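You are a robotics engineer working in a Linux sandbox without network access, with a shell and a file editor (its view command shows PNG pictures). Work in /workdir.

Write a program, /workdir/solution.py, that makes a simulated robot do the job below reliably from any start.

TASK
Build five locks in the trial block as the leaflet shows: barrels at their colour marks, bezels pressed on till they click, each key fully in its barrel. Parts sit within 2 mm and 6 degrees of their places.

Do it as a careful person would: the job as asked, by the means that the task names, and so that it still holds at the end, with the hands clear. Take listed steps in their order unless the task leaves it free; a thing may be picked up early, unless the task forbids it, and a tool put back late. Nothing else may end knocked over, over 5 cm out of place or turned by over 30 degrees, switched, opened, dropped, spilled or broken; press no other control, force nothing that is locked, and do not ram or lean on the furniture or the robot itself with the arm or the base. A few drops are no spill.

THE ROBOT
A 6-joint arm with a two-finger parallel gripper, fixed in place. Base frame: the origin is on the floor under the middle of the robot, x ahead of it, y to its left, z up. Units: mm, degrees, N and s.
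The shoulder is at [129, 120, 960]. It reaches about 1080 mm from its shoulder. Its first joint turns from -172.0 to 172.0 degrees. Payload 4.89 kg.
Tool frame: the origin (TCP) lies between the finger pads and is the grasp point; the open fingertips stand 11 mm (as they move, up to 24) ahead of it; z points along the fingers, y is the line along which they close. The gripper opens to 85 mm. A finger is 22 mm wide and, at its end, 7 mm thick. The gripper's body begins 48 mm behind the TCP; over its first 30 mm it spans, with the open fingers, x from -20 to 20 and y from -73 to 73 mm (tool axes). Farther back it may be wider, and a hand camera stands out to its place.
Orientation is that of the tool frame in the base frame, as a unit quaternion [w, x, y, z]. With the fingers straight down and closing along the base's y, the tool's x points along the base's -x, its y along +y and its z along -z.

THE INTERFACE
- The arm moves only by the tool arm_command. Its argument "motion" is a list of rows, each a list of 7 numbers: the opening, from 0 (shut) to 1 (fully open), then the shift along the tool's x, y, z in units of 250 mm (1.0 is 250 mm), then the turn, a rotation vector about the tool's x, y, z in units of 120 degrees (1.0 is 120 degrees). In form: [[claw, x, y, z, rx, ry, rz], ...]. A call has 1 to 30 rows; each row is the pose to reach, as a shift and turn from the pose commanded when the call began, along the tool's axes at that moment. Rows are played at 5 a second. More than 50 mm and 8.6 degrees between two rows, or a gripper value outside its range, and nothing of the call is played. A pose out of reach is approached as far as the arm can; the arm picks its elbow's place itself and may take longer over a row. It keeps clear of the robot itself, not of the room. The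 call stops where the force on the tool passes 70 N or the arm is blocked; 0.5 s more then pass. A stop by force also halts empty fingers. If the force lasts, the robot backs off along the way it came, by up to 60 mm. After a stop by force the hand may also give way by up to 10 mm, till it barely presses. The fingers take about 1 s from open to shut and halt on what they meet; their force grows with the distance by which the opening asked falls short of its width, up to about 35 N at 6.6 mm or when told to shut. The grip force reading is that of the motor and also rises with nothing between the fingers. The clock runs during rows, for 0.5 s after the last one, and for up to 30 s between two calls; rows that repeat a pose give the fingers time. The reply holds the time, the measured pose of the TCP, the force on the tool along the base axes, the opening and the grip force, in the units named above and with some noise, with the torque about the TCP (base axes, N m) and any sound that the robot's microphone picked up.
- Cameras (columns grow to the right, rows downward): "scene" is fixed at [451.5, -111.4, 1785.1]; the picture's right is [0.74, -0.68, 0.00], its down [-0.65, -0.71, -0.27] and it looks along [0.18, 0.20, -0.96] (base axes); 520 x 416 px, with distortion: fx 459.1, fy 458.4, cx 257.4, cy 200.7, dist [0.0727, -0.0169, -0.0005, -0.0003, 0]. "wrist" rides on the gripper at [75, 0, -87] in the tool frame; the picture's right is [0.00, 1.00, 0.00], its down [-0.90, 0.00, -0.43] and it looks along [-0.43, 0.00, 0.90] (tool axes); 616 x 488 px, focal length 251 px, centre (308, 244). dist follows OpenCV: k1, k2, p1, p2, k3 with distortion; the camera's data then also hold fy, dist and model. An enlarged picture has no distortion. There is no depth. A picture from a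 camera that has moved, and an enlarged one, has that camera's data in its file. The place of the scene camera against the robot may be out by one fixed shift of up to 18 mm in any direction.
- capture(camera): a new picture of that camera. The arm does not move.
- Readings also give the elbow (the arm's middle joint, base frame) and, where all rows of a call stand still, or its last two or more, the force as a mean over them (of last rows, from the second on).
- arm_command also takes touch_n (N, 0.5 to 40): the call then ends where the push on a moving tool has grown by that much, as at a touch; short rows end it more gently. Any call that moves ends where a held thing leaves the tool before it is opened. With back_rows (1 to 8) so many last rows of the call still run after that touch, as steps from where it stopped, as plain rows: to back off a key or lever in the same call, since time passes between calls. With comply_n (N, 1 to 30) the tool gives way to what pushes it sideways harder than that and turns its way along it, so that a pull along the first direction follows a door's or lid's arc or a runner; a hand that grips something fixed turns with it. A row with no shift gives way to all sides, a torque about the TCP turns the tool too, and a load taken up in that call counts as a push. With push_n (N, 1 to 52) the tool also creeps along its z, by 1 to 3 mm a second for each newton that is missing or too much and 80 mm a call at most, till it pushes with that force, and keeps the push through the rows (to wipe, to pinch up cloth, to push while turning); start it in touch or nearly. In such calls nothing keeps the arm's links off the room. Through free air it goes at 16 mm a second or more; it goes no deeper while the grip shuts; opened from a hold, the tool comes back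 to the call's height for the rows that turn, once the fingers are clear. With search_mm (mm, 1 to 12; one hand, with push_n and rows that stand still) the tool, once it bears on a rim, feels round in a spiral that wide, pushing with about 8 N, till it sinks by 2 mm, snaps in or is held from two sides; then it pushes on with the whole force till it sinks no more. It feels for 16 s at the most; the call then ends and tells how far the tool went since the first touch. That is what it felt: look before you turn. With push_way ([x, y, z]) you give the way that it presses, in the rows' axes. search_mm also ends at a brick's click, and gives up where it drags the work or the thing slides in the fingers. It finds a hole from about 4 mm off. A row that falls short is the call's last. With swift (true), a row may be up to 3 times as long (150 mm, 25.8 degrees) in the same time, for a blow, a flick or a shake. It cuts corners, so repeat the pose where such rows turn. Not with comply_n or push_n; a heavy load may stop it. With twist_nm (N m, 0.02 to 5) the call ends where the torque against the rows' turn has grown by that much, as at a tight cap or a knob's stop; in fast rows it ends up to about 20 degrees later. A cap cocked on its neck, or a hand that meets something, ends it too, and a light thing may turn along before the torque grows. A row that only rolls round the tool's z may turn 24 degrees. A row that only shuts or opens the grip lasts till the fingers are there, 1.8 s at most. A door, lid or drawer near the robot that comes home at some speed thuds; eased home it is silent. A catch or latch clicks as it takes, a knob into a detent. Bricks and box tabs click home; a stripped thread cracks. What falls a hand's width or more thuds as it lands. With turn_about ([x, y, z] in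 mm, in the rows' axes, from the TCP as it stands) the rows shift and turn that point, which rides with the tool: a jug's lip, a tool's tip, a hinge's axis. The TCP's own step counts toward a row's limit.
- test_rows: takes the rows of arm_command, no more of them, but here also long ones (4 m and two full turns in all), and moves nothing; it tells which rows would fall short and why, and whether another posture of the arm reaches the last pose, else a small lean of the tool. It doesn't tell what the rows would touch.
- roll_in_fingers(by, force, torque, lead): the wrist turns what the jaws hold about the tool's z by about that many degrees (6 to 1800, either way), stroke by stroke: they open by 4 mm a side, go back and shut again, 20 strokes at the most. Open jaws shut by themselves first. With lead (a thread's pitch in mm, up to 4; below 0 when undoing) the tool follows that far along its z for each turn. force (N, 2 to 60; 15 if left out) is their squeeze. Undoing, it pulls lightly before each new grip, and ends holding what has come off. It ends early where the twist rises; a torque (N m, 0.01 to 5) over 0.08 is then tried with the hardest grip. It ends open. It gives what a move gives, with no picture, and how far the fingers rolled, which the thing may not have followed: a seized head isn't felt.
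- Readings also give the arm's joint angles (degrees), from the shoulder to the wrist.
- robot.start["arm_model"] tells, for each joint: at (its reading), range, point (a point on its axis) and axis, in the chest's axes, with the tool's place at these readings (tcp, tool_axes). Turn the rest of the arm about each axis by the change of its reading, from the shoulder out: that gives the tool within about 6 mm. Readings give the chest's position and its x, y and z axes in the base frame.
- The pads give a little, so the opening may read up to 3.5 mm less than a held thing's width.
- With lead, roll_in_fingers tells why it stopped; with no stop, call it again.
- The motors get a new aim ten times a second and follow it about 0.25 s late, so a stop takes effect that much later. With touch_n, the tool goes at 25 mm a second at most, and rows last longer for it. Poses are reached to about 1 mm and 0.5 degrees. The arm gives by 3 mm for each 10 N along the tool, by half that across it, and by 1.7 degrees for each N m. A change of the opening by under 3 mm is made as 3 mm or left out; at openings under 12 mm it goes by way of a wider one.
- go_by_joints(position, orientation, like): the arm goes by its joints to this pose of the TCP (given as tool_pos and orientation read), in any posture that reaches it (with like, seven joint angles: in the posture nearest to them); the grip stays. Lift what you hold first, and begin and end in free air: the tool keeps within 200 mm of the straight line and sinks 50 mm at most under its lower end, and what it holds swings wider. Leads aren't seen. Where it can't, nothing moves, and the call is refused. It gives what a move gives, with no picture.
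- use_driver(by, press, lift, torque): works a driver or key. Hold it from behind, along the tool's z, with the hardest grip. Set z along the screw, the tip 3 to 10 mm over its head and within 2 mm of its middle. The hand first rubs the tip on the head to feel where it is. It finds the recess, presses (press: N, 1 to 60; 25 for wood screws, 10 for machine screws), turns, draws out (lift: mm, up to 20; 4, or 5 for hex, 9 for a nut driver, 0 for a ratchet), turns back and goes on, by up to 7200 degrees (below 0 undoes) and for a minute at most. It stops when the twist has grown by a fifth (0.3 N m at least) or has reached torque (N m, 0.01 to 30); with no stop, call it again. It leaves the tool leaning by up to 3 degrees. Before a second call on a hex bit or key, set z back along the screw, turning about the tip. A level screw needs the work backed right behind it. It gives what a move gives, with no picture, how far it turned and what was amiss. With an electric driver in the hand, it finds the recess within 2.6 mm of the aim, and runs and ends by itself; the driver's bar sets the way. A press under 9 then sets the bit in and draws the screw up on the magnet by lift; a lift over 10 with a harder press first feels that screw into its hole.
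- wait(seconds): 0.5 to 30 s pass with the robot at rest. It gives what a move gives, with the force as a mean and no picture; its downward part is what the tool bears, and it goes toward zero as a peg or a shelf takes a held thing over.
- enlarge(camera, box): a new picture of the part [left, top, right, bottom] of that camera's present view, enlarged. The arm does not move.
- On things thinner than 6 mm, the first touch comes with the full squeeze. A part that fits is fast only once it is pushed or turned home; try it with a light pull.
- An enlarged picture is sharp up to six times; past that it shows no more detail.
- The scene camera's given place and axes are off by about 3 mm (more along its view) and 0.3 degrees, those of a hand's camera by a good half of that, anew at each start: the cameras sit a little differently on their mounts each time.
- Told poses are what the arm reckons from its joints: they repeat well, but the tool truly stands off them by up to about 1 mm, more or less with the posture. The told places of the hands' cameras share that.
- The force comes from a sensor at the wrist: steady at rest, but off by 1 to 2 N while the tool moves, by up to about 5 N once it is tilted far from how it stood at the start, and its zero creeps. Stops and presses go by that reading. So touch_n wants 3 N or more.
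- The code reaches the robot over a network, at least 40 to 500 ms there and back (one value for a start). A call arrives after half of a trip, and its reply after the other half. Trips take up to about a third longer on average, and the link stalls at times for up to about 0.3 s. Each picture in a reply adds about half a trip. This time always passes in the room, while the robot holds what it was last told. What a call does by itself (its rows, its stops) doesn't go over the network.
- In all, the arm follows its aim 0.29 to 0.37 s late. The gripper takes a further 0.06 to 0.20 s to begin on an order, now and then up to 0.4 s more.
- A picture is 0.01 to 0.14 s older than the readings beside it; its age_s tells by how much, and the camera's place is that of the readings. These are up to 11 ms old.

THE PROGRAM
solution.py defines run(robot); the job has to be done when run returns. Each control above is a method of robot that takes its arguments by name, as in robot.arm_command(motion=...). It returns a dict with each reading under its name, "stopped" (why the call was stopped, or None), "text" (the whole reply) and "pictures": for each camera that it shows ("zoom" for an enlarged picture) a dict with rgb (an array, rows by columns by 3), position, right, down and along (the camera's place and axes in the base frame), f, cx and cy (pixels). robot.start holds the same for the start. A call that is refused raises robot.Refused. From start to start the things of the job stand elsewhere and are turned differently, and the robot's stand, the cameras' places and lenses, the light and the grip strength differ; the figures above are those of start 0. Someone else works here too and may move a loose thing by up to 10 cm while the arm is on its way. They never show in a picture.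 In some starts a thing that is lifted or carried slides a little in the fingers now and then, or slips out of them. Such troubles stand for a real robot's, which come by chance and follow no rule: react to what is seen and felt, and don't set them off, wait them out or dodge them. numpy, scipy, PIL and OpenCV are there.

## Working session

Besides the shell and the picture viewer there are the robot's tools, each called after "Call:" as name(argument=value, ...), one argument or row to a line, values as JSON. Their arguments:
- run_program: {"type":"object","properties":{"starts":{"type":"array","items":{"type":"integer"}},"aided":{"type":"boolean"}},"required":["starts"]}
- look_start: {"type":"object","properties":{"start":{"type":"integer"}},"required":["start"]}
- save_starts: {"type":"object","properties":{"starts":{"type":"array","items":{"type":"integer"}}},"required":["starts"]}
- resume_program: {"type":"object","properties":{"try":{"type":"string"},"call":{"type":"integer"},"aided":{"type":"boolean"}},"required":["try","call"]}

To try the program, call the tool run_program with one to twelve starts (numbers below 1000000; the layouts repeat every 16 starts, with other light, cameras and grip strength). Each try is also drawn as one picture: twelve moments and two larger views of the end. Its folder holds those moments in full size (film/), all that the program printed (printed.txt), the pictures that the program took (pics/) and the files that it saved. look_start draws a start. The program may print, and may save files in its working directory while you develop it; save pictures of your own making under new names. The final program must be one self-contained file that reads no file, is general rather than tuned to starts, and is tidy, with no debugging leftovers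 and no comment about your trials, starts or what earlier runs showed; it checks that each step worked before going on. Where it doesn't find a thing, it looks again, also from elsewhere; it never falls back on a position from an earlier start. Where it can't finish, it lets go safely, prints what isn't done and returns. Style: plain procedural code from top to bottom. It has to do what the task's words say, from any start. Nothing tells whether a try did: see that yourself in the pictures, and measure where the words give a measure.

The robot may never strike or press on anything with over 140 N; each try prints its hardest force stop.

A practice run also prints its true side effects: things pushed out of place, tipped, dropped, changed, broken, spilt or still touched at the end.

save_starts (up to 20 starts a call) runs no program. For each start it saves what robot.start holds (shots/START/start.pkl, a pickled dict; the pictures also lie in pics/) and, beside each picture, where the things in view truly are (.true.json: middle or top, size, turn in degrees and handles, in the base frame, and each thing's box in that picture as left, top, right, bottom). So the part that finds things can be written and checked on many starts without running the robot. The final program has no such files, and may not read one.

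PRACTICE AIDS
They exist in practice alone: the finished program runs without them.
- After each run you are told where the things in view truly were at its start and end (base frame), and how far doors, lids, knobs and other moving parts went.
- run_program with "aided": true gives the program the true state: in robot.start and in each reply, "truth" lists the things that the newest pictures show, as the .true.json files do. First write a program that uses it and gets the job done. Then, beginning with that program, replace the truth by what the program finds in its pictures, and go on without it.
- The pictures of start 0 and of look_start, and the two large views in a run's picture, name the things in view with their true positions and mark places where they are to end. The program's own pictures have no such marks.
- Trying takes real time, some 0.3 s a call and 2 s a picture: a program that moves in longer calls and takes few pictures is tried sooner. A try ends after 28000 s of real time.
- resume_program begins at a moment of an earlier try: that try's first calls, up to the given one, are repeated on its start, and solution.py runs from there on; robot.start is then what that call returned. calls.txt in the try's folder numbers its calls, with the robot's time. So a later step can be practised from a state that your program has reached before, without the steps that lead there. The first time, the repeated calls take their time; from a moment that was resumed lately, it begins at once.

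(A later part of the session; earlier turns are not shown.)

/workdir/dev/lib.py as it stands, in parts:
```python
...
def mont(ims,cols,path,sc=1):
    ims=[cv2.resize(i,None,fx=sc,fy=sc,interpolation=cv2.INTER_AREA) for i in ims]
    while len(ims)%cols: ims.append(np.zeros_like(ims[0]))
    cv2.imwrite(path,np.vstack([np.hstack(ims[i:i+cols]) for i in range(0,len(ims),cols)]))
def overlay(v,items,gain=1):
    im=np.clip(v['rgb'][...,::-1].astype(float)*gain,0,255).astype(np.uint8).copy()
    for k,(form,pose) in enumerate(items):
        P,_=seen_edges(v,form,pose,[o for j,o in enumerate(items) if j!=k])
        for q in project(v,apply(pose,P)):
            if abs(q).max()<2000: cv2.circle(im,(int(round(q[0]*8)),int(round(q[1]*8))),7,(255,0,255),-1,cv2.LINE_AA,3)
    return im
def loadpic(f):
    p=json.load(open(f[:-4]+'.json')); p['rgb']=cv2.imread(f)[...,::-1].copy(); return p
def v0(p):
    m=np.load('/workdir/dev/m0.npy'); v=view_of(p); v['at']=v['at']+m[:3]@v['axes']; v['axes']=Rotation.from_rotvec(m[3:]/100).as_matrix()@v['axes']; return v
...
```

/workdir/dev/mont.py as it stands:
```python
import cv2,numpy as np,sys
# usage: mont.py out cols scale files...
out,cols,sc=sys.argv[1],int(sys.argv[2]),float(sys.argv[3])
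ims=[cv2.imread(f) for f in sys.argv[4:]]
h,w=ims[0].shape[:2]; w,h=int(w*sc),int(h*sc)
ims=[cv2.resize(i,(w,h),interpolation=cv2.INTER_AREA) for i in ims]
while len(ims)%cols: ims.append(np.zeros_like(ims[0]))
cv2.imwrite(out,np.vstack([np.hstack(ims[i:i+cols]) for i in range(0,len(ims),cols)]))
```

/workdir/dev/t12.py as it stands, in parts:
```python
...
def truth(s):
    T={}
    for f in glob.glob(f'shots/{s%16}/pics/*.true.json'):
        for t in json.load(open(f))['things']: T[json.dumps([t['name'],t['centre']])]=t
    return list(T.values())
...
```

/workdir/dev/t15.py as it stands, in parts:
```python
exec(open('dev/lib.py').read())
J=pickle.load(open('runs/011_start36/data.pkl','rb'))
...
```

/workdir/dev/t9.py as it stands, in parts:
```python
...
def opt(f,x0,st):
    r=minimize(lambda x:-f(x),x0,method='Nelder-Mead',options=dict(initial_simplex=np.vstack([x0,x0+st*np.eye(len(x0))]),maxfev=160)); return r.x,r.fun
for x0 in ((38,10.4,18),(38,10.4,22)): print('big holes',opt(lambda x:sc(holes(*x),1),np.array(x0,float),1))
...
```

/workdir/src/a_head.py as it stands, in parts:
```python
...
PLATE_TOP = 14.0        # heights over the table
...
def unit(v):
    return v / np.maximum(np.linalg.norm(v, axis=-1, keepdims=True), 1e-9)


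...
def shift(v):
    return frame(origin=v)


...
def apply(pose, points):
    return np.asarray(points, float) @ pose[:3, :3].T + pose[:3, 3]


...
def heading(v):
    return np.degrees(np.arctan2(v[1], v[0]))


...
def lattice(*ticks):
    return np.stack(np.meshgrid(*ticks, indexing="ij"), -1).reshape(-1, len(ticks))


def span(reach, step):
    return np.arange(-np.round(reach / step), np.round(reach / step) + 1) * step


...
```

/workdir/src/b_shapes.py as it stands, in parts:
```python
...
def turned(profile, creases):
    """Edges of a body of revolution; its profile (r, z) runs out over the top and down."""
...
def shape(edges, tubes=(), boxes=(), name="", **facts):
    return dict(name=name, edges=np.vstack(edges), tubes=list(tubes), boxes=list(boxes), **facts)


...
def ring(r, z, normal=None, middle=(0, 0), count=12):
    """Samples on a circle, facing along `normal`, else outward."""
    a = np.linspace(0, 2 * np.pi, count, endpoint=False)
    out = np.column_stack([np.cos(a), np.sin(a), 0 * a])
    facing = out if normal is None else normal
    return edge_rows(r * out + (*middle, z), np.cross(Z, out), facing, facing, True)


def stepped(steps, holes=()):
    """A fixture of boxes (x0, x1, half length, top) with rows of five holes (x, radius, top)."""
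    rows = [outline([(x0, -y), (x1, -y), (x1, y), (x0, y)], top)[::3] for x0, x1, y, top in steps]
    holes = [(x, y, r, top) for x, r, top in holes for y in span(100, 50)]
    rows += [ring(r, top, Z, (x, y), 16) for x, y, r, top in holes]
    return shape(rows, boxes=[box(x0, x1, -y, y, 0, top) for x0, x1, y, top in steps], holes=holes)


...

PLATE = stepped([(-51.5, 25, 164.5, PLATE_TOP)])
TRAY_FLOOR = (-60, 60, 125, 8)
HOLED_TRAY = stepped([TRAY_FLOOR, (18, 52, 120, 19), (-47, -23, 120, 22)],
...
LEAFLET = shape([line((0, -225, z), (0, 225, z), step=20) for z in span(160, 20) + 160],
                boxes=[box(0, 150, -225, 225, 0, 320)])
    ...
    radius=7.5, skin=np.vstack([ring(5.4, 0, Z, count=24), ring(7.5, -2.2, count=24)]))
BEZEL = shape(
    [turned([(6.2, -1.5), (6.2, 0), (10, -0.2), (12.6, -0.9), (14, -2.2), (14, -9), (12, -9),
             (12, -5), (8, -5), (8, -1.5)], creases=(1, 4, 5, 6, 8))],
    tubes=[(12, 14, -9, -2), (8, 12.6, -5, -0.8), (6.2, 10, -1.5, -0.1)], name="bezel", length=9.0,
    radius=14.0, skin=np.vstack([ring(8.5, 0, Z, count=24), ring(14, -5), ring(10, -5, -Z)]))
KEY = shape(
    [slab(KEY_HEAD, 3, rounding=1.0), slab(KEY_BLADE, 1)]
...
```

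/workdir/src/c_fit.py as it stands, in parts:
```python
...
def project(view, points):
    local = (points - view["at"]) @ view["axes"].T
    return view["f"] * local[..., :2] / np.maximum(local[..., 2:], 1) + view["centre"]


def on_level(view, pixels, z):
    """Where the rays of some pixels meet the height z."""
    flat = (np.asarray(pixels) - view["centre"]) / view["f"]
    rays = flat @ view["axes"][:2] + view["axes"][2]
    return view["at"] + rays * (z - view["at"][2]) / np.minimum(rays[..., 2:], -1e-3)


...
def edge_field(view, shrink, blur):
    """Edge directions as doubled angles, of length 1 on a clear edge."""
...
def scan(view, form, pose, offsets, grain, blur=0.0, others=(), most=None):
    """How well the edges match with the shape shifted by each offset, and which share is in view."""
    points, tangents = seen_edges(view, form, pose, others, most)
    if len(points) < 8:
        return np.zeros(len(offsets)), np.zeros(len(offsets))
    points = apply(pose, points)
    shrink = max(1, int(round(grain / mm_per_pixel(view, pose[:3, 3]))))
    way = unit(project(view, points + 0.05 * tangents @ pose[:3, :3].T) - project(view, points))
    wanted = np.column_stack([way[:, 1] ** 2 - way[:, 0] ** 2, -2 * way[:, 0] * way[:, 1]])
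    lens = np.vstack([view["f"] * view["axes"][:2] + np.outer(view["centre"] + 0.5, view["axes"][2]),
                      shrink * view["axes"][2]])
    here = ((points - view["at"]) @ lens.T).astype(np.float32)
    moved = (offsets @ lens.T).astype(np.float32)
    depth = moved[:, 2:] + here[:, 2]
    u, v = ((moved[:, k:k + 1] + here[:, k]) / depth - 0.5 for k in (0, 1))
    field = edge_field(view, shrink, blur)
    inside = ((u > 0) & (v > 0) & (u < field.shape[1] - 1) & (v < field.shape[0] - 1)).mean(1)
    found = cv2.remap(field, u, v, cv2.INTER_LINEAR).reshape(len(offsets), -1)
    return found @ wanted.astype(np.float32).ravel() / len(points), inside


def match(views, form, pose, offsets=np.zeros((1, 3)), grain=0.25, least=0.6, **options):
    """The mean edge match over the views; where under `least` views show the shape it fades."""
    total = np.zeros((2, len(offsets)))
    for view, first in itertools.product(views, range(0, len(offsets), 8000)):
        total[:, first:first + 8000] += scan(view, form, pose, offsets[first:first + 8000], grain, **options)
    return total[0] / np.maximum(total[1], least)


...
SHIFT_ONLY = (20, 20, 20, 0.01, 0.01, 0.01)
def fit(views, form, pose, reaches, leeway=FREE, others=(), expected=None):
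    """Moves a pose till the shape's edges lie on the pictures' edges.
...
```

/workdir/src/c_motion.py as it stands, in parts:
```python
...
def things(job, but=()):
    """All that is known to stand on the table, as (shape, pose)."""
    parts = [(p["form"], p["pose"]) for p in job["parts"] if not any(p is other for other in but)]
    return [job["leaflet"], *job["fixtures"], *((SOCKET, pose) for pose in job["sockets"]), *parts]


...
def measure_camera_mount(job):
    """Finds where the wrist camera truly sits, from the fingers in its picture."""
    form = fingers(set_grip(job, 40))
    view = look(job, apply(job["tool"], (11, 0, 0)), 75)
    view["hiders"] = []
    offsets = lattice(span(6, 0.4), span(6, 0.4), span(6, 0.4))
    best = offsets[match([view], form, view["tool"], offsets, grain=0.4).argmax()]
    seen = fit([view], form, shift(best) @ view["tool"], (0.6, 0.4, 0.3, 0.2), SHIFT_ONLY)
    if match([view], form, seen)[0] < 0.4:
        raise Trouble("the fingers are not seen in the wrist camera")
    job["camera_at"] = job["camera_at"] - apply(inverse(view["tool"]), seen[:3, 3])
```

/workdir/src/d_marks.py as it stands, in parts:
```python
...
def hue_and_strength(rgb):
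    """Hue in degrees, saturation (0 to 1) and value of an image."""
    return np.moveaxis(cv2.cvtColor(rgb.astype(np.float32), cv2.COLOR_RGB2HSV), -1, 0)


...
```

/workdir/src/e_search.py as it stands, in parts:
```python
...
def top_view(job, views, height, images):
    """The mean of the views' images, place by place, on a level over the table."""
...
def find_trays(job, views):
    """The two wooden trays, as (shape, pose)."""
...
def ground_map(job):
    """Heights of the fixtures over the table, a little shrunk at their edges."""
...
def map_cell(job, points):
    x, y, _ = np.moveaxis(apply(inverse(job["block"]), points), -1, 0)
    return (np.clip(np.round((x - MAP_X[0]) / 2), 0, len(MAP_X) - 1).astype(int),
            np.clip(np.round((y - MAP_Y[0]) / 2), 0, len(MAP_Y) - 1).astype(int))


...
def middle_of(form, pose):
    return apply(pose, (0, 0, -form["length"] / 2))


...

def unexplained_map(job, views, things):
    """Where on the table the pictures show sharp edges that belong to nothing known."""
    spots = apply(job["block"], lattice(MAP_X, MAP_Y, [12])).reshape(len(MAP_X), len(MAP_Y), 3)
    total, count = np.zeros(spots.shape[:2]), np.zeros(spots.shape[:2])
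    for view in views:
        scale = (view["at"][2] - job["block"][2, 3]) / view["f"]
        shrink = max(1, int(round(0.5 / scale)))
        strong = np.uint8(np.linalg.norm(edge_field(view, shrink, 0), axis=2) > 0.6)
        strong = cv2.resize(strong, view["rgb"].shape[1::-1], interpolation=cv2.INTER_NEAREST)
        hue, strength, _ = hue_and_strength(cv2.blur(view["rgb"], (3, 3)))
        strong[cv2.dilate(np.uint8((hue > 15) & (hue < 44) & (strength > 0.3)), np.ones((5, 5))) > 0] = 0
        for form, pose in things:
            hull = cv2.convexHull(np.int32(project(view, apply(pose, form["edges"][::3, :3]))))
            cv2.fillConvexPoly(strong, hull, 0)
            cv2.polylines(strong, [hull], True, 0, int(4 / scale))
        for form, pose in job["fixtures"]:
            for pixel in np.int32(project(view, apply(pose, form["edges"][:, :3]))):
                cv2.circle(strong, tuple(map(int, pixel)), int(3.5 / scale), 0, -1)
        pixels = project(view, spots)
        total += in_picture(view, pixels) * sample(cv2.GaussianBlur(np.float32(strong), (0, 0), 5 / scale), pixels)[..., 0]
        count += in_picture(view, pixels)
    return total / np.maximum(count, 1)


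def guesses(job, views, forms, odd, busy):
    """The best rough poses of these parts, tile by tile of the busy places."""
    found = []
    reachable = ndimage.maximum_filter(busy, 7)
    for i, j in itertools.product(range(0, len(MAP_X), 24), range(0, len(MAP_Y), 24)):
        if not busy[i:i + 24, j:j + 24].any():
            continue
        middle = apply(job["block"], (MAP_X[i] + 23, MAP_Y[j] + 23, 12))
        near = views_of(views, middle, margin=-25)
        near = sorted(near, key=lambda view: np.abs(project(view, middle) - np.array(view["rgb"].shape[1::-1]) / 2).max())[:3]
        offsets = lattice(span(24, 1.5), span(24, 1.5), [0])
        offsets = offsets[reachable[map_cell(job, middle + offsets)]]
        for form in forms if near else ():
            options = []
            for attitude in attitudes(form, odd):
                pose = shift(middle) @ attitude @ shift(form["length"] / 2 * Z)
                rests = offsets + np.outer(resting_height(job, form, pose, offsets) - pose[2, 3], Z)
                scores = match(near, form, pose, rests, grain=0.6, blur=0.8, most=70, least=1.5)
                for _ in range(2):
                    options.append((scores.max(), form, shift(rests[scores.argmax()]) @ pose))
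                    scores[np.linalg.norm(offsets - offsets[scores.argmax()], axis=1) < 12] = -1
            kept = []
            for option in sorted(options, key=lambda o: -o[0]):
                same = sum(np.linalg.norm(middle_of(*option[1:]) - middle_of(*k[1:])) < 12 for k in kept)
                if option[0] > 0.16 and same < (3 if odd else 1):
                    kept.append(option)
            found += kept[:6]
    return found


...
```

Call:
run_program(
  starts=[32,35,39,41,42,45,46],
)

```text
start 32: the program ran to its end; ended at 71 s after 51 calls; force stops 0; side effects: none; picture: runs/012_start32/film.png
truly, at the start (base frame, mm): lock housing middle [723.0, -56.0, 750.0], turned -171.0 degrees; red barrel middle [579.0, 40.0, 756.0], turned 59.0 degrees; lock housing middle [753.0, 167.0, 752.0], turned 24.0 degrees; yellow barrel middle [694.0, 264.0, 756.0], turned 95.0 degrees; lock housing middle [551.0, 124.0, 752.0], turned -27.0 degrees; green barrel middle [668.0, -79.0, 756.0], turned 12.0 degrees; lock housing middle [709.0, -85.0, 752.0], turned 75.0 degrees; blue barrel middle [654.0, 108.0, 764.0], turned -16.0 degrees; lock housing middle [599.0, 248.0, 752.0], turned 122.0 degrees; white barrel middle [583.0, 125.0, 747.0], turned 85.0 degrees; chrome bezel middle [605.0, -57.0, 745.0], turned -122.0 degrees; red trial key middle [731.0, -262.0, 776.0], turned -80.0 degrees; chrome bezel middle [660.0, -198.0, 753.0], turned -44.0 degrees; yellow trial key middle [749.0, -360.0, 776.0], turned -80.0 degrees; chrome bezel middle [591.0, -237.0, 745.0], turned 153.0 degrees; green trial key middle [723.0, -213.0, 776.0], turned -80.0 degrees
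truly, at the end (base frame, mm): lock housing middle [723.0, -56.0, 750.0], turned -171.0 degrees; yellow barrel middle [694.0, 264.0, 756.0], turned 95.0 degrees; green barrel middle [668.0, -79.0, 756.0], turned 12.0 degrees; lock housing middle [709.0, -85.0, 752.0], turned 75.0 degrees; lock housing middle [599.0, 248.0, 752.0], turned 122.0 degrees; chrome bezel middle [605.0, -57.0, 745.0], turned -122.0 degrees; red trial key middle [731.0, -262.0, 776.0], turned -80.0 degrees; chrome bezel middle [660.0, -198.0, 753.0], turned -44.0 degrees; yellow trial key middle [749.0, -360.0, 776.0], turned -80.0 degrees; chrome bezel middle [591.0, -237.0, 745.0], turned 153.0 degrees; green trial key middle [723.0, -213.0, 776.0], turned -80.0 degrees; chrome bezel middle [671.0, -322.0, 753.0], turned -80.0 degrees; blue trial key middle [714.0, -163.0, 776.0], turned -80.0 degrees; chrome bezel middle [563.0, -310.0, 745.0], turned -77.0 degrees; white trial key middle [740.0, -311.0, 776.0], turned -80.0 degrees; leaflet middle [1030.0, 26.0, 873.0], turned -105.0 degrees
cam [-2.76 -0.44 -0.82] [814.86 -59.58 740.57] 0.09171374652876807 ['white', 'blue', 'green', 'yellow', 'red']
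leaflet [119.43 113.28  -1.83] -14.77152180737798
21 (np.float64(0.9492139699893953), np.float64(17.49959638926313)) [18.0, 59.2, 0.0, 36.7, 110.0, 94.6, 17.4]

start 35: the program ran to its end; ended at 88 s after 51 calls; force stops 0; side effects: none; picture: runs/012_start35/film.png
truly, at the start (base frame, mm): lock housing middle [768.0, 44.0, 752.0], turned -122.0 degrees; red barrel middle [579.0, -44.0, 747.0], turned 98.0 degrees; lock housing middle [608.0, -163.0, 752.0], turned 112.0 degrees; yellow barrel middle [584.0, 141.0, 756.0], turned 80.0 degrees; lock housing middle [752.0, -152.0, 752.0], turned -71.0 degrees; green barrel middle [580.0, -115.0, 756.0], turned -114.0 degrees; lock housing middle [659.0, 83.0, 760.0], turned 140.0 degrees; blue barrel middle [585.0, 31.0, 756.0], turned -17.0 degrees; lock housing middle [677.0, -161.0, 752.0], turned 39.0 degrees; white barrel middle [579.0, 91.0, 756.0], turned -48.0 degrees; chrome bezel middle [635.0, -225.0, 753.0], turned -90.0 degrees; red trial key middle [705.0, -326.0, 776.0], turned -90.0 degrees; chrome bezel middle [582.0, -246.0, 745.0], turned -78.0 degrees; yellow trial key middle [705.0, -426.0, 776.0], turned -90.0 degrees; chrome bezel middle [602.0, -344.0, 750.0], turned -163.0 degrees; green trial key middle [705.0, -276.0, 776.0], turned -90.0 degrees
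truly, at the end (base frame, mm): lock housing middle [768.0, 44.0, 752.0], turned -122.0 degrees; red barrel middle [579.0, -44.0, 747.0], turned 98.0 degrees; lock housing middle [608.0, -163.0, 752.0], turned 112.0 degrees; yellow barrel middle [584.0, 141.0, 756.0], turned 80.0 degrees; lock housing middle [752.0, -152.0, 752.0], turned -71.0 degrees; green barrel middle [580.0, -115.0, 756.0], turned -114.0 degrees; lock housing middle [659.0, 83.0, 760.0], turned 140.0 degrees; blue barrel middle [585.0, 31.0, 756.0], turned -17.0 degrees; lock housing middle [677.0, -161.0, 752.0], turned 39.0 degrees; white barrel middle [579.0, 91.0, 756.0], turned -48.0 degrees; chrome bezel middle [635.0, -225.0, 753.0], turned -90.0 degrees; red trial key middle [705.0, -326.0, 776.0], turned -90.0 degrees; chrome bezel middle [582.0, -246.0, 745.0], turned -78.0 degrees; yellow trial key middle [705.0, -426.0, 776.0], turned -90.0 degrees; chrome bezel middle [602.0, -344.0, 750.0], turned -163.0 degrees; green trial key middle [705.0, -276.0, 776.0], turned -90.0 degrees
cam [-1.65  1.02 -1.46] [ 814.44 -160.26  739.89] 0.005711526360158814 ['white', 'blue', 'green', 'yellow', 'red']
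leaflet [126.12 -41.01  -2.14] 6.232048815987483
21 (np.float64(0.9449194757214519), np.float64(10.56695838624477)) [10.8, 57.4, 0.0, 38.3, 105.4, 91.8, 10.5]

start 39: the program ran to its end; ended at 92 s after 51 calls; force stops 0; side effects: none; picture: runs/012_start39/film.png
truly, at the start (base frame, mm): lock housing middle [666.0, 215.0, 752.0], turned 13.0 degrees; red barrel middle [766.0, 113.0, 764.0], turned -105.0 degrees; lock housing middle [674.0, -27.0, 752.0], turned -140.0 degrees; yellow barrel middle [723.0, 226.0, 764.0], turned 99.0 degrees; lock housing middle [961.0, 146.0, 752.0], turned 175.0 degrees; green barrel middle [767.0, 15.0, 764.0], turned 34.0 degrees; lock housing middle [831.0, -49.0, 752.0], turned 90.0 degrees; blue barrel middle [697.0, 106.0, 756.0], turned -100.0 degrees; lock housing middle [688.0, -128.0, 752.0], turned -105.0 degrees; white barrel middle [778.0, 278.0, 756.0], turned -116.0 degrees; chrome bezel middle [784.0, -94.0, 749.0], turned 18.0 degrees; red trial key middle [827.0, -228.0, 776.0], turned -88.0 degrees; chrome bezel middle [776.0, -150.0, 753.0], turned -135.0 degrees; yellow trial key middle [831.0, -328.0, 776.0], turned -88.0 degrees; chrome bezel middle [757.0, -230.0, 753.0], turned -88.0 degrees; green trial key middle [825.0, -178.0, 776.0], turned -88.0 degrees
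truly, at the end (base frame, mm): red barrel middle [766.0, 113.0, 764.0], turned -105.0 degrees; lock housing middle [674.0, -27.0, 752.0], turned -140.0 degrees; lock housing middle [961.0, 146.0, 752.0], turned 175.0 degrees; green barrel middle [767.0, 15.0, 764.0], turned 34.0 degrees; lock housing middle [831.0, -49.0, 752.0], turned 90.0 degrees; blue barrel middle [697.0, 106.0, 756.0], turned -100.0 degrees; lock housing middle [688.0, -128.0, 752.0], turned -105.0 degrees; chrome bezel middle [784.0, -94.0, 749.0], turned 18.0 degrees; red trial key middle [827.0, -228.0, 776.0], turned -88.0 degrees; chrome bezel middle [776.0, -150.0, 753.0], turned -135.0 degrees; yellow trial key middle [831.0, -328.0, 776.0], turned -88.0 degrees; chrome bezel middle [757.0, -230.0, 753.0], turned -88.0 degrees; green trial key middle [825.0, -178.0, 776.0], turned -88.0 degrees; chrome bezel middle [686.0, -285.0, 745.0], turned 30.0 degrees; blue trial key middle [823.0, -128.0, 776.0], turned -88.0 degrees; chrome bezel middle [693.0, -407.0, 745.0], turned -118.0 degrees
cam [-2.1  -0.33  0.05] [914.81 -60.28 739.74] 0.038205147907277144 ['white', 'blue', 'green', 'yellow', 'red']
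leaflet [133.25  65.    -0.48] 12.01937791050048
21 (np.float64(0.9776971299884736), np.float64(15.680071030663914)) [17.3, 68.1, 0.0, 24.3, 116.2, 97.1, 15.7]

start 41: the program ran to its end; ended at 71 s after 51 calls; force stops 0; side effects: none; picture: runs/012_start41/film.png
truly, at the start (base frame, mm): lock housing middle [909.0, 139.0, 752.0], turned 59.0 degrees; red barrel middle [765.0, -9.0, 764.0], turned 11.0 degrees; lock housing middle [772.0, 114.0, 760.0], turned -38.0 degrees; yellow barrel middle [660.0, 149.0, 756.0], turned 159.0 degrees; lock housing middle [799.0, -94.0, 752.0], turned 30.0 degrees; green barrel middle [678.0, -84.0, 747.0], turned -38.0 degrees; lock housing middle [974.0, 226.0, 752.0], turned -112.0 degrees; blue barrel middle [675.0, 20.0, 756.0], turned -47.0 degrees; lock housing middle [850.0, -21.0, 752.0], turned -169.0 degrees; white barrel middle [675.0, 66.0, 756.0], turned -13.0 degrees; chrome bezel middle [719.0, -129.0, 749.0], turned -102.0 degrees; red trial key middle [824.0, -251.0, 776.0], turned -88.0 degrees; chrome bezel middle [786.0, -223.0, 753.0], turned -65.0 degrees; yellow trial key middle [827.0, -351.0, 776.0], turned -88.0 degrees; chrome bezel middle [680.0, -291.0, 745.0], turned -156.0 degrees; green trial key middle [822.0, -202.0, 776.0], turned -88.0 degrees
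truly, at the end (base frame, mm): lock housing middle [909.0, 139.0, 752.0], turned 59.0 degrees; red barrel middle [765.0, -9.0, 764.0], turned 11.0 degrees; lock housing middle [772.0, 114.0, 760.0], turned -38.0 degrees; yellow barrel middle [660.0, 149.0, 756.0], turned 159.0 degrees; lock housing middle [799.0, -94.0, 752.0], turned 30.0 degrees; green barrel middle [678.0, -84.0, 747.0], turned -38.0 degrees; lock housing middle [974.0, 226.0, 752.0], turned -112.0 degrees; blue barrel middle [675.0, 20.0, 756.0], turned -47.0 degrees; lock housing middle [850.0, -21.0, 752.0], turned -169.0 degrees; white barrel middle [675.0, 66.0, 756.0], turned -13.0 degrees; chrome bezel middle [719.0, -129.0, 749.0], turned -102.0 degrees; red trial key middle [824.0, -251.0, 776.0], turned -88.0 degrees; chrome bezel middle [786.0, -223.0, 753.0], turned -65.0 degrees; yellow trial key middle [827.0, -351.0, 776.0], turned -88.0 degrees; chrome bezel middle [680.0, -291.0, 745.0], turned -156.0 degrees; green trial key middle [822.0, -202.0, 776.0], turned -88.0 degrees
cam [ 1.35 -0.57 -5.03] [ 914.59 -109.68  740.9 ] -0.0036487353363412467 ['white', 'blue', 'green', 'yellow', 'red']
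leaflet [154.68 -57.53  -5.39] -0.11816726472970629
21 (np.float64(0.9527392287114013), np.float64(13.007056423842197)) [14.2, 62.4, 0.0, 35.6, 122.5, 96.0, 13.0]

start 42: the program ran to its end; ended at 63 s after 49 calls; force stops 0; side effects: none; picture: runs/012_start42/film.png
truly, at the start (base frame, mm): lock housing middle [772.0, 303.0, 750.0], turned 168.0 degrees; red barrel middle [677.0, 63.0, 756.0], turned -126.0 degrees; lock housing middle [778.0, 148.0, 760.0], turned -121.0 degrees; yellow barrel middle [680.0, 295.0, 756.0], turned 153.0 degrees; lock housing middle [953.0, 217.0, 752.0], turned -125.0 degrees; green barrel middle [774.0, 48.0, 764.0], turned -137.0 degrees; lock housing middle [792.0, -7.0, 752.0], turned 173.0 degrees; blue barrel middle [674.0, 230.0, 756.0], turned 71.0 degrees; lock housing middle [736.0, 355.0, 752.0], turned 115.0 degrees; white barrel middle [716.0, 194.0, 764.0], turned 98.0 degrees; chrome bezel middle [703.0, -79.0, 750.0], turned -118.0 degrees; red trial key middle [805.0, -176.0, 776.0], turned -90.0 degrees; chrome bezel middle [673.0, -127.0, 745.0], turned -5.0 degrees; yellow trial key middle [805.0, -276.0, 776.0], turned -90.0 degrees; chrome bezel middle [673.0, -172.0, 745.0], turned 6.0 degrees; green trial key middle [805.0, -126.0, 776.0], turned -90.0 degrees
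truly, at the end (base frame, mm): lock housing middle [772.0, 303.0, 750.0], turned 168.0 degrees; red barrel middle [677.0, 63.0, 756.0], turned -126.0 degrees; lock housing middle [778.0, 148.0, 760.0], turned -121.0 degrees; yellow barrel middle [680.0, 295.0, 756.0], turned 153.0 degrees; lock housing middle [953.0, 217.0, 752.0], turned -125.0 degrees; green barrel middle [774.0, 48.0, 764.0], turned -137.0 degrees; lock housing middle [792.0, -7.0, 752.0], turned 173.0 degrees; blue barrel middle [674.0, 230.0, 756.0], turned 71.0 degrees; lock housing middle [736.0, 355.0, 752.0], turned 115.0 degrees; white barrel middle [716.0, 194.0, 764.0], turned 98.0 degrees; chrome bezel middle [703.0, -79.0, 750.0], turned -118.0 degrees; red trial key middle [805.0, -176.0, 776.0], turned -90.0 degrees; chrome bezel middle [673.0, -127.0, 745.0], turned -5.0 degrees; yellow trial key middle [805.0, -276.0, 776.0], turned -90.0 degrees; chrome bezel middle [673.0, -172.0, 745.0], turned 6.0 degrees; green trial key middle [805.0, -126.0, 776.0], turned -90.0 degrees
cam [ 0.14 -0.44 -2.87] [915.17 -11.16 740.18] -0.09108839149548942 ['white', 'blue', 'green', 'yellow', 'red']
leaflet [103.55 -63.33   6.43] 11.70692941150324
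20 (np.float64(0.9690692280747606), np.float64(18.490466493703263)) [21.1, 67.7, 0.0, 28.5, 124.5, 100.6, 18.5]

start 45: the program ran to its end; ended at 63 s after 45 calls; force stops 0; side effects: none; picture: runs/012_start45/film.png
truly, at the start (base frame, mm): lock housing middle [917.0, 76.0, 752.0], turned 135.0 degrees; red barrel middle [666.0, -1.0, 756.0], turned -139.0 degrees; lock housing middle [674.0, 76.0, 752.0], turned -158.0 degrees; yellow barrel middle [753.0, 213.0, 756.0], turned -162.0 degrees; lock housing middle [824.0, -111.0, 750.0], turned -176.0 degrees; green barrel middle [780.0, -56.0, 764.0], turned -59.0 degrees; lock housing middle [855.0, 293.0, 752.0], turned -52.0 degrees; blue barrel middle [778.0, 59.0, 764.0], turned -80.0 degrees; lock housing middle [679.0, -84.0, 752.0], turned -108.0 degrees; white barrel middle [677.0, 134.0, 756.0], turned -49.0 degrees; chrome bezel middle [743.0, -129.0, 745.0], turned 35.0 degrees; red trial key middle [805.0, -276.0, 776.0], turned -90.0 degrees; chrome bezel middle [664.0, -258.0, 745.0], turned -54.0 degrees; yellow trial key middle [805.0, -376.0, 776.0], turned -90.0 degrees; chrome bezel middle [735.0, -275.0, 753.0], turned -90.0 degrees; green trial key middle [805.0, -226.0, 776.0], turned -90.0 degrees
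truly, at the end (base frame, mm): lock housing middle [917.0, 76.0, 752.0], turned 135.0 degrees; red barrel middle [666.0, -1.0, 756.0], turned -139.0 degrees; lock housing middle [674.0, 76.0, 752.0], turned -158.0 degrees; lock housing middle [824.0, -111.0, 750.0], turned -176.0 degrees; green barrel middle [780.0, -56.0, 764.0], turned -59.0 degrees; lock housing middle [855.0, 293.0, 752.0], turned -52.0 degrees; blue barrel middle [778.0, 59.0, 764.0], turned -80.0 degrees; lock housing middle [679.0, -84.0, 752.0], turned -108.0 degrees; chrome bezel middle [743.0, -129.0, 745.0], turned 35.0 degrees; red trial key middle [805.0, -276.0, 776.0], turned -90.0 degrees; chrome bezel middle [664.0, -258.0, 745.0], turned -54.0 degrees; yellow trial key middle [805.0, -376.0, 776.0], turned -90.0 degrees; chrome bezel middle [735.0, -275.0, 753.0], turned -90.0 degrees; green trial key middle [805.0, -226.0, 776.0], turned -90.0 degrees; chrome bezel middle [772.0, -461.0, 745.0], turned 55.0 degrees; blue trial key middle [805.0, -176.0, 776.0], turned -90.0 degrees
cam [-1.18  0.49 -1.16] [ 914.65 -110.1   739.51] -0.07470883079461998 ['white', 'blue', 'green', 'yellow', 'red']
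leaflet [  67.45 -100.2    -2.33] -2.8843470534371107
18 (np.float64(0.9526742255367496), np.float64(12.97194792009721)) [14.2, 62.5, 0.0, 35.4, 122.1, 95.9, 12.9]

start 46: the program ran to its end; ended at 69 s after 45 calls; force stops 0; side effects: none; picture: runs/012_start46/film.png
truly, at the start (base frame, mm): lock housing middle [787.0, 198.0, 752.0], turned -79.0 degrees; red barrel middle [780.0, -147.0, 756.0], turned 167.0 degrees; lock housing middle [803.0, -200.0, 752.0], turned -42.0 degrees; yellow barrel middle [675.0, 93.0, 756.0], turned -120.0 degrees; lock housing middle [666.0, -16.0, 752.0], turned 65.0 degrees; green barrel middle [724.0, -124.0, 756.0], turned 47.0 degrees; lock housing middle [759.0, -205.0, 752.0], turned -180.0 degrees; blue barrel middle [758.0, 19.0, 764.0], turned 52.0 degrees; lock housing middle [888.0, 45.0, 752.0], turned 62.0 degrees; white barrel middle [675.0, 28.0, 756.0], turned 171.0 degrees; chrome bezel middle [708.0, -175.0, 745.0], turned -80.0 degrees; red trial key middle [828.0, -378.0, 776.0], turned -80.0 degrees; chrome bezel middle [752.0, -316.0, 753.0], turned -9.0 degrees; yellow trial key middle [845.0, -477.0, 776.0], turned -80.0 degrees; chrome bezel middle [759.0, -389.0, 753.0], turned -80.0 degrees; green trial key middle [820.0, -329.0, 776.0], turned -80.0 degrees
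truly, at the end (base frame, mm): lock housing middle [787.0, 198.0, 752.0], turned -79.0 degrees; red barrel middle [780.0, -147.0, 756.0], turned 167.0 degrees; lock housing middle [803.0, -200.0, 752.0], turned -42.0 degrees; lock housing middle [666.0, -16.0, 752.0], turned 65.0 degrees; green barrel middle [724.0, -124.0, 756.0], turned 47.0 degrees; lock housing middle [759.0, -205.0, 752.0], turned -180.0 degrees; blue barrel middle [758.0, 19.0, 764.0], turned 52.0 degrees; lock housing middle [888.0, 45.0, 752.0], turned 62.0 degrees; white barrel middle [675.0, 28.0, 756.0], turned 171.0 degrees; chrome bezel middle [708.0, -175.0, 745.0], turned -80.0 degrees; red trial key middle [828.0, -378.0, 776.0], turned -80.0 degrees; chrome bezel middle [752.0, -316.0, 753.0], turned -9.0 degrees; yellow trial key middle [845.0, -477.0, 776.0], turned -80.0 degrees; chrome bezel middle [759.0, -389.0, 753.0], turned -80.0 degrees; green trial key middle [820.0, -329.0, 776.0], turned -80.0 degrees; chrome bezel middle [690.0, -382.0, 745.0], turned -93.0 degrees
cam [-1.37  0.71 -2.1 ] [ 914.39 -161.12  740.64] 0.05356988516165017 ['white', 'blue', 'green', 'yellow', 'red']
leaflet [ 53.83 -12.42  -3.83] -0.19629528264175633
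18 (np.float64(0.9696878687772152), np.float64(9.87622924186972)) [10.4, 64.8, 0.0, 28.1, 112.5, 93.7, 9.8]
```

```bash
cd /workdir
for r in 003 005 006 008; do echo $r $(ls runs/${r}_start0/pics/*.png | xargs -n1 basename | tr '\n' ' '); done; python dev/mont.py pics/a.png 8 0.3 runs/006_start0/pics/*zoom*.png runs/008_start0/pics/*zoom*.png
```

```text
003 000_scene.png 000_wrist.png 004_zoom.png 009_zoom.png 014_zoom.png 018_zoom.png 023_zoom.png 028_zoom.png 033_zoom.png 037_zoom.png 042_zoom.png 043_wrist.png
005 000_scene.png 000_wrist.png 002_zoom.png 003_zoom.png 006_zoom.png 008_zoom.png 011_zoom.png 013_zoom.png 029_zoom.png 031_zoom.png 034_zoom.png 036_zoom.png 039_zoom.png 041_zoom.png 044_zoom.png
006 000_scene.png 000_wrist.png 029_zoom.png 032_zoom.png 038_zoom.png 040_zoom.png 043_zoom.png 045_zoom.png
008 000_scene.png 000_wrist.png 011_zoom.png 017_zoom.png 026_zoom.png 030_zoom.png 032_zoom.png 037_zoom.png 043_zoom.png 054_zoom.png 056_zoom.png 061_zoom.png 066_zoom.png
```

View /workdir/pics/a.png

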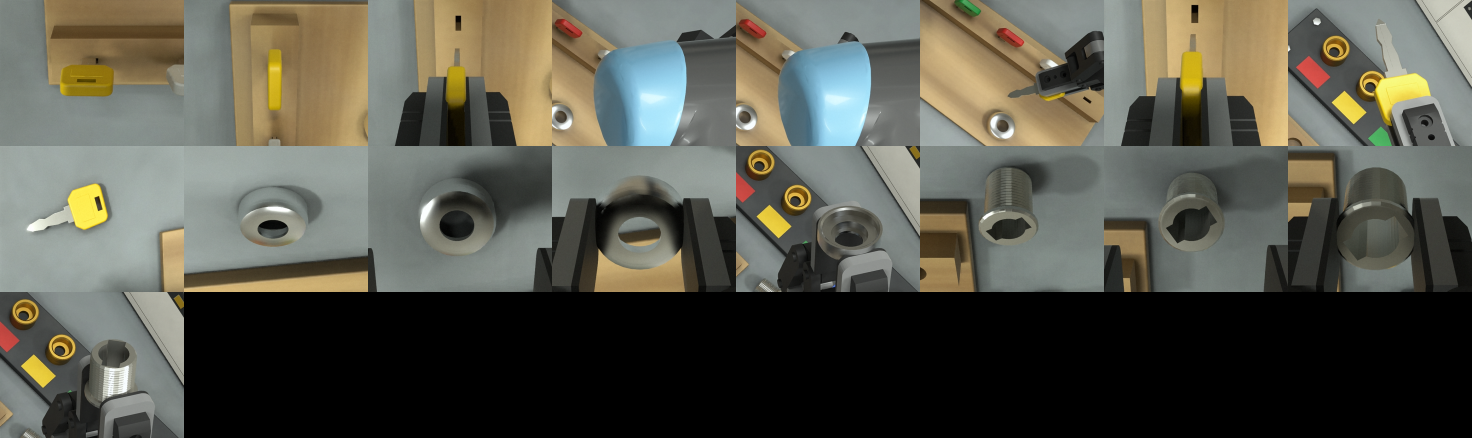

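```bash
cd /workdir && cat > dev/t16.py <<'E'
exec(open('dev/lib.py').read())
V=[v0(loadpic(f'runs/008_start0/pics/{n}_zoom.png')) for n in ('030','032','037')]
c=on_level(V[1],[[300,250]],749.)[0]; p=shift(c)
g=lattice(span(6,.4),span(6,.4),[0]); p=shift(g[match(V[:2],BEZEL,p,g,grain=.3).argmax()])@p
p=fit(V[:2],BEZEL,p,(1,.6,.4,.3,.2),SHIFT_ONLY); print(p[:3,3],match(V[:1],BEZEL,p),match(V[1:2],BEZEL,p))
q=shift(on_level(V[2],[[300,290]],V[2]['at'][2]-104)[0]); g=lattice(span(6,.4),span(6,.4),span(6,1)); q=shift(g[match(V[2:],BEZEL,q,g,grain=.3).argmax()])@q
q=fit(V[2:],BEZEL,q,(1,.6,.4,.3,.2),SHIFT_ONLY)
def crop(im,v,p,r):
    c=project(v,middle_of(BEZEL,p)).astype(int); im=cv2.copyMakeBorder(im,200,200,200,200,0); c+=200
    return cv2.resize(im[c[1]-r:c[1]+r,c[0]-r:c[0]+r],(520,520),interpolation=cv2.INTER_CUBIC)
ims=[crop(np.uint8(255*(v['rgb'][...,::-1]/255.)**.7),v,a,r) for v,a,r in zip(V,(p,p,q),(140,150,200))]+[crop(overlay(v,[(BEZEL,a)],1.3),v,a,r) for v,a,r in zip(V,(p,p,q),(140,150,200))]
mont(ims,3,'pics/a.png')
E
python dev/t16.py
```

```text
[ 591.17 -236.33  749.95] [0.56] [0.39]
```

View /workdir/pics/a.png

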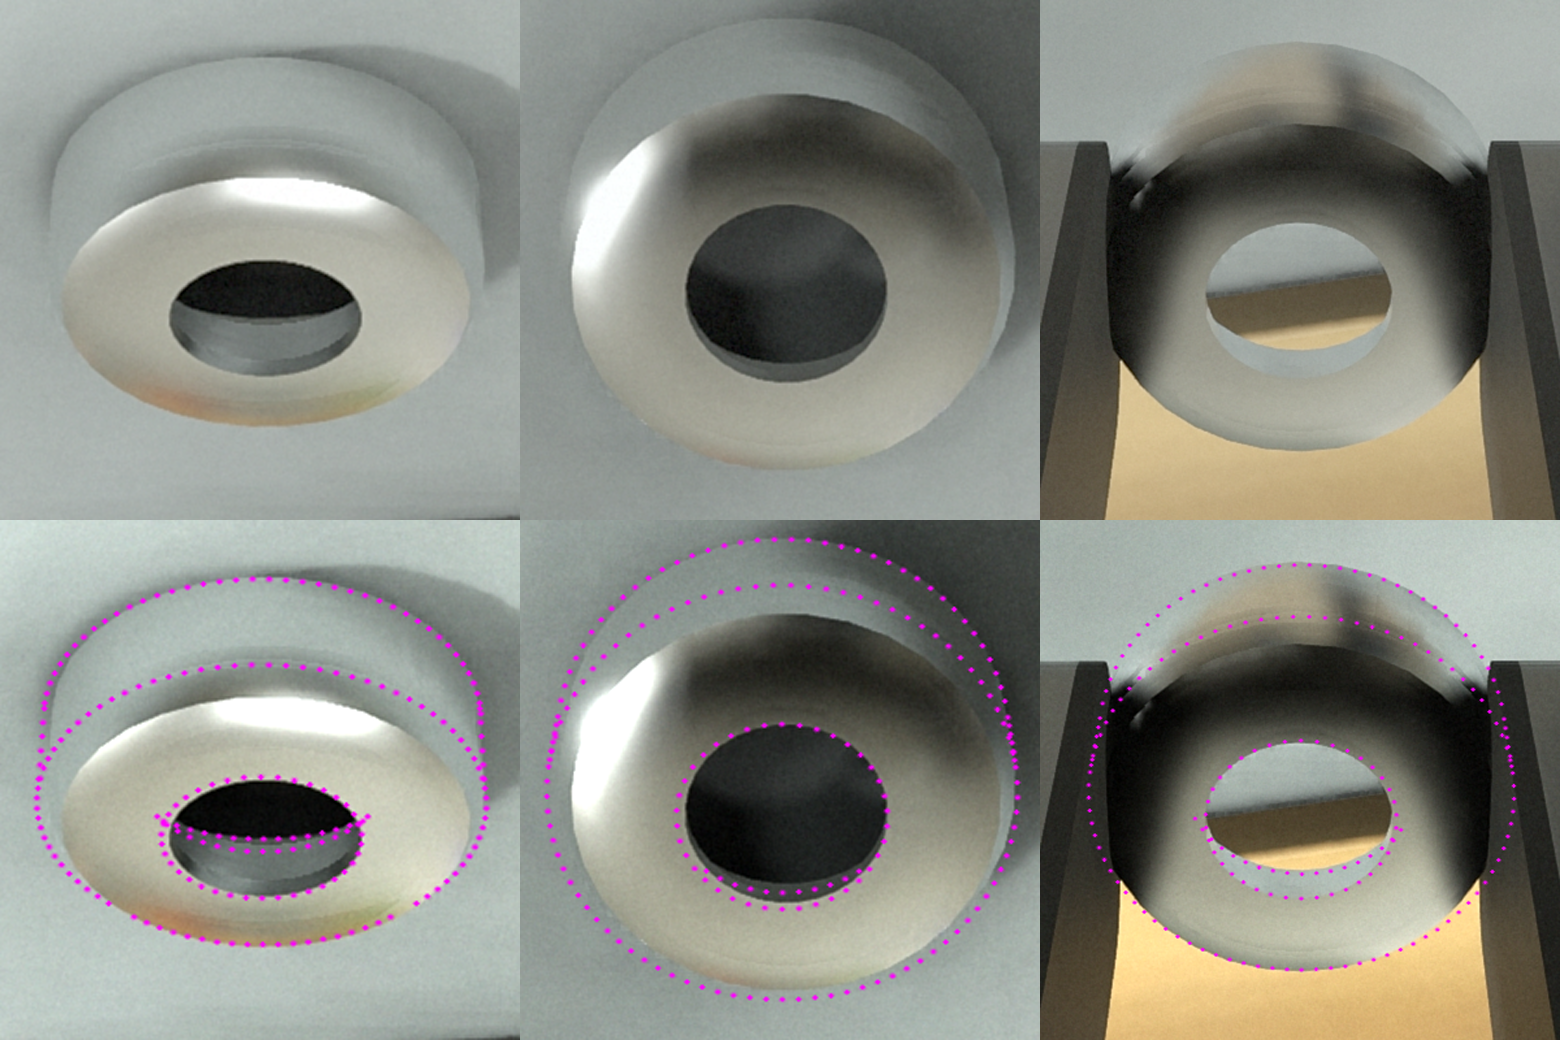

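```bash
cd /workdir && cat > dev/t17.py <<'E'
exec(open('dev/lib.py').read())
from scipy.optimize import minimize
V=[v0(loadpic(f'runs/008_start0/pics/{n}_zoom.png')) for n in ('030','032')]
c=np.array([591.17,-236.33,749.0])
def f(x,arc=None):
    rows=ring(x[2],0,Z,count=90)
    tot=0
    for v in V:
        R=rows
        if arc: R=rows[arc*(unit(rows[:,:3])@unit((v['at']-c)*(1,1,0)))>0.15]
        tot+=match([v],shape([R]),shift(c+[x[0],x[1],x[3]]),grain=.1,blur=.6)[0]
    return -tot/2
for name,x0,arc in (('hole',(0,0,5.9,.5),0),('crease',(0,0,12.6,0),0),('bottom',(0,0,13.8,-8.5),1),('inner',(0,0,6,-1.5),-1)):
    best=min(((f([a,b,x0[2]+r,x0[3]+z],arc),a,b,x0[2]+r,x0[3]+z) for a in (-.3,0,.3) for b in (-.3,0,.3) for r in span(.4,.2) for z in span(1.2,.3)))
    x=np.array(best[1:]); r=minimize(f,x,args=(arc,),method='Nelder-Mead',options=dict(initial_simplex=np.vstack([x,x+.1*np.eye(4)]))); print(name,r.x,r.fun)
E
python dev/t17.py
```

```text
hole [-0.39  0.26  5.92  1.27] -0.9670804142951965
crease [-0.32  0.23 12.61  0.37] -0.710050493478775
bottom [-0.37  0.25 13.61 -8.14] -0.7182576358318329
inner [ 0.82  0.24  6.04 -0.96] -0.7326300293207169
```

```bash
cd /workdir && python - <<'E'
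s=open('src/b_shapes.py').read()
a=s.index('BEZEL = shape('); b=s.index('KEY = shape(')
s=s[:a]+'''BEZEL = shape(
    [turned([(5.93, -1.4), (5.93, 0), (10.5, -0.1), (12.6, -0.9), (13.8, -3), (13.8, -8.6), (13.5, -9.2),
             (12, -9.2), (12, -5.3), (7.3, -5.3), (7.3, -1.4)], creases=(1, 3, 6, 7, 9))],
    tubes=[(12, 13.7, -9, -3), (7.4, 12.5, -5.2, -1), (6, 10, -1.4, -0.1)], name="bezel", length=9.2,
    radius=13.8, skin=np.vstack([ring(8.5, 0, Z, count=24), ring(13.8, -5), ring(10, -5.3, -Z)]))
'''+s[b:]
s=s.replace('''PLATE = stepped([(-51.5, 25, 164.5, PLATE_TOP)])
''','''PLATE = stepped([(-51.5, 25, 164.5, PLATE_TOP)])
''')
open('src/b_shapes.py','w').write(s)

s=open('src/c_fit.py').read()
old=s[s.index('    found = cv2.remap(field, u, v'):s.index('def match(')]
new='''    found = cv2.remap(field, u, v, cv2.INTER_LINEAR).reshape(len(offsets), -1)
    chief = wanted @ wanted.sum(0) > 0
    halves = [(wanted * half[:, None]).ravel() / max(half.sum(), 4) for half in (chief, ~chief)]
    scores = found @ np.float32(halves).T
    return 0.8 * scores.min(1) + 0.2 * scores.max(1), inside


'''
s=s.replace(old,new)
s=s.replace('''    """How well the edges match with the shape shifted by each offset, and which share is in view."""''','''    """How well the edges match with the shape shifted by each offset, and which share is in view.

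    Edges along the chief direction and across it count apart, so a straight line scores little.
    """''')
open('src/c_fit.py','w').write(s)

s=open('src/c_motion.py').read()
s=s.replace("lattice(span(6, 0.4), span(6, 0.4), span(6, 0.4))","lattice(span(6, 0.4), span(6, 0.4), span(9, 0.5))")
open('src/c_motion.py','w').write(s)

s=open('src/e_search.py').read()
a=s.index('def unexplained_map'); b=s.index('def guesses')
s=s[:a]+'''def unexplained_map(job, views, known):
    """Where on the table the pictures show crooked edges that belong to nothing known."""
    images = []
    for view in views:
        scale = np.linalg.norm(view["at"] - on_level(view, np.array(view["rgb"].shape[1::-1]) / 2,
                                                     job["block"][2, 3])) / view["f"]
        field = cv2.resize(edge_field(view, max(1, int(round(0.5 / scale))), 0), view["rgb"].shape[1::-1])
        hue, strength, _ = hue_and_strength(cv2.blur(view["rgb"], (3, 3)))
        covered = cv2.dilate(np.uint8((hue > 15) & (hue < 44) & (strength > 0.3)), np.ones((5, 5)))
        for form, pose in known:
            if not form.get("holes") is None and form is not PLATE:
                for pixel in np.int32(project(view, apply(pose, form["edges"][:, :3]))):
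                    cv2.circle(covered, tuple(map(int, pixel)), int(3 / scale), 1, -1)
            else:
                hull = cv2.convexHull(np.int32(project(view, apply(pose, form["edges"][:, :3]))))
                cv2.fillConvexPoly(covered, hull, 1)
                cv2.polylines(covered, [hull], True, 1, int(4 / scale))
        field[(covered > 0) | (np.linalg.norm(field, axis=2) < 0.45)] = 0
        amount = cv2.GaussianBlur(np.linalg.norm(field, axis=2), (0, 0), 6 / scale)
        images.append(amount - np.linalg.norm(cv2.GaussianBlur(field, (0, 0), 6 / scale), axis=2))
    return np.nan_to_num(top_view(job, views, 12, images))


'''+s[b:]
open('src/e_search.py','w').write(s)
E
cat > dev/s.py <<'E'
exec(open('/workdir/dev/lib.py').read())
exec('def truth'+open('dev/t12.py').read().split('def truth')[1].split("if __name__")[0])
def load(s):
    job=pickle.load(open(sorted(glob.glob(f'runs/*_start{s}/data.pkl'))[-1],'rb')); V=job['survey']
    job['leaflet']=LEAFLET,job['leaflet'][1]; job['parts']=[]
    job['fixtures']=[(PLATE,job['block'])]+find_trays(job,V); job['ground']=ground_map(job)
    return job,V
E
cat > dev/t18.py <<'E'
exec(open('dev/s.py').read())
ims=[]
for s in (32,42,45,46):
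    job,V=load(s); print([(len(f['boxes']),p[:3,3],round(heading(p[:3,0]))) for f,p in job['fixtures']])
    U=unexplained_map(job,V,things(job))
    im=cv2.applyColorMap(np.uint8(np.clip(U/0.1,0,1)*255),cv2.COLORMAP_JET)
    for t in truth(s):
        i,j=map_cell(job,np.array(t['centre'])); cv2.circle(im,(int(j),int(i)),8,(255,255,255),1); 
    print([ (t['name'][:7],round(U[map_cell(job,np.array(t['centre']))],2)) for t in truth(s) if 'key' not in t['name'] and U[map_cell(job,np.array(t['centre']))]<.06])
    ims.append(im)
mont(ims,2,'pics/a.png',1.1)
E
python dev/t18.py
```

```text
[(1, array([814.86, -59.58, 740.57]), 0), (3, array([669.53, 104.7 , 740.67]), 0), (2, array([ 696.27, -267.03,  740.91]), 10)]
[]
[(1, array([915.17, -11.16, 740.18]), 0), (3, array([770.25, 153.82, 740.48]), 0), (2, array([ 770.33, -176.44,  740.28]), 0)]
[('lock ho', np.float64(0.02))]
[(1, array([ 914.65, -110.1 ,  739.51]), 0), (3, array([777.8 ,  37.93, 739.89]), 2), (2, array([ 769.76, -275.08,  739.75]), 0)]
[]
[(1, array([ 914.39, -161.12,  740.64]), 0), (3, array([769.84,   4.19, 740.74]), 0), (2, array([ 793.07, -383.89,  740.84]), 10)]
[]
```

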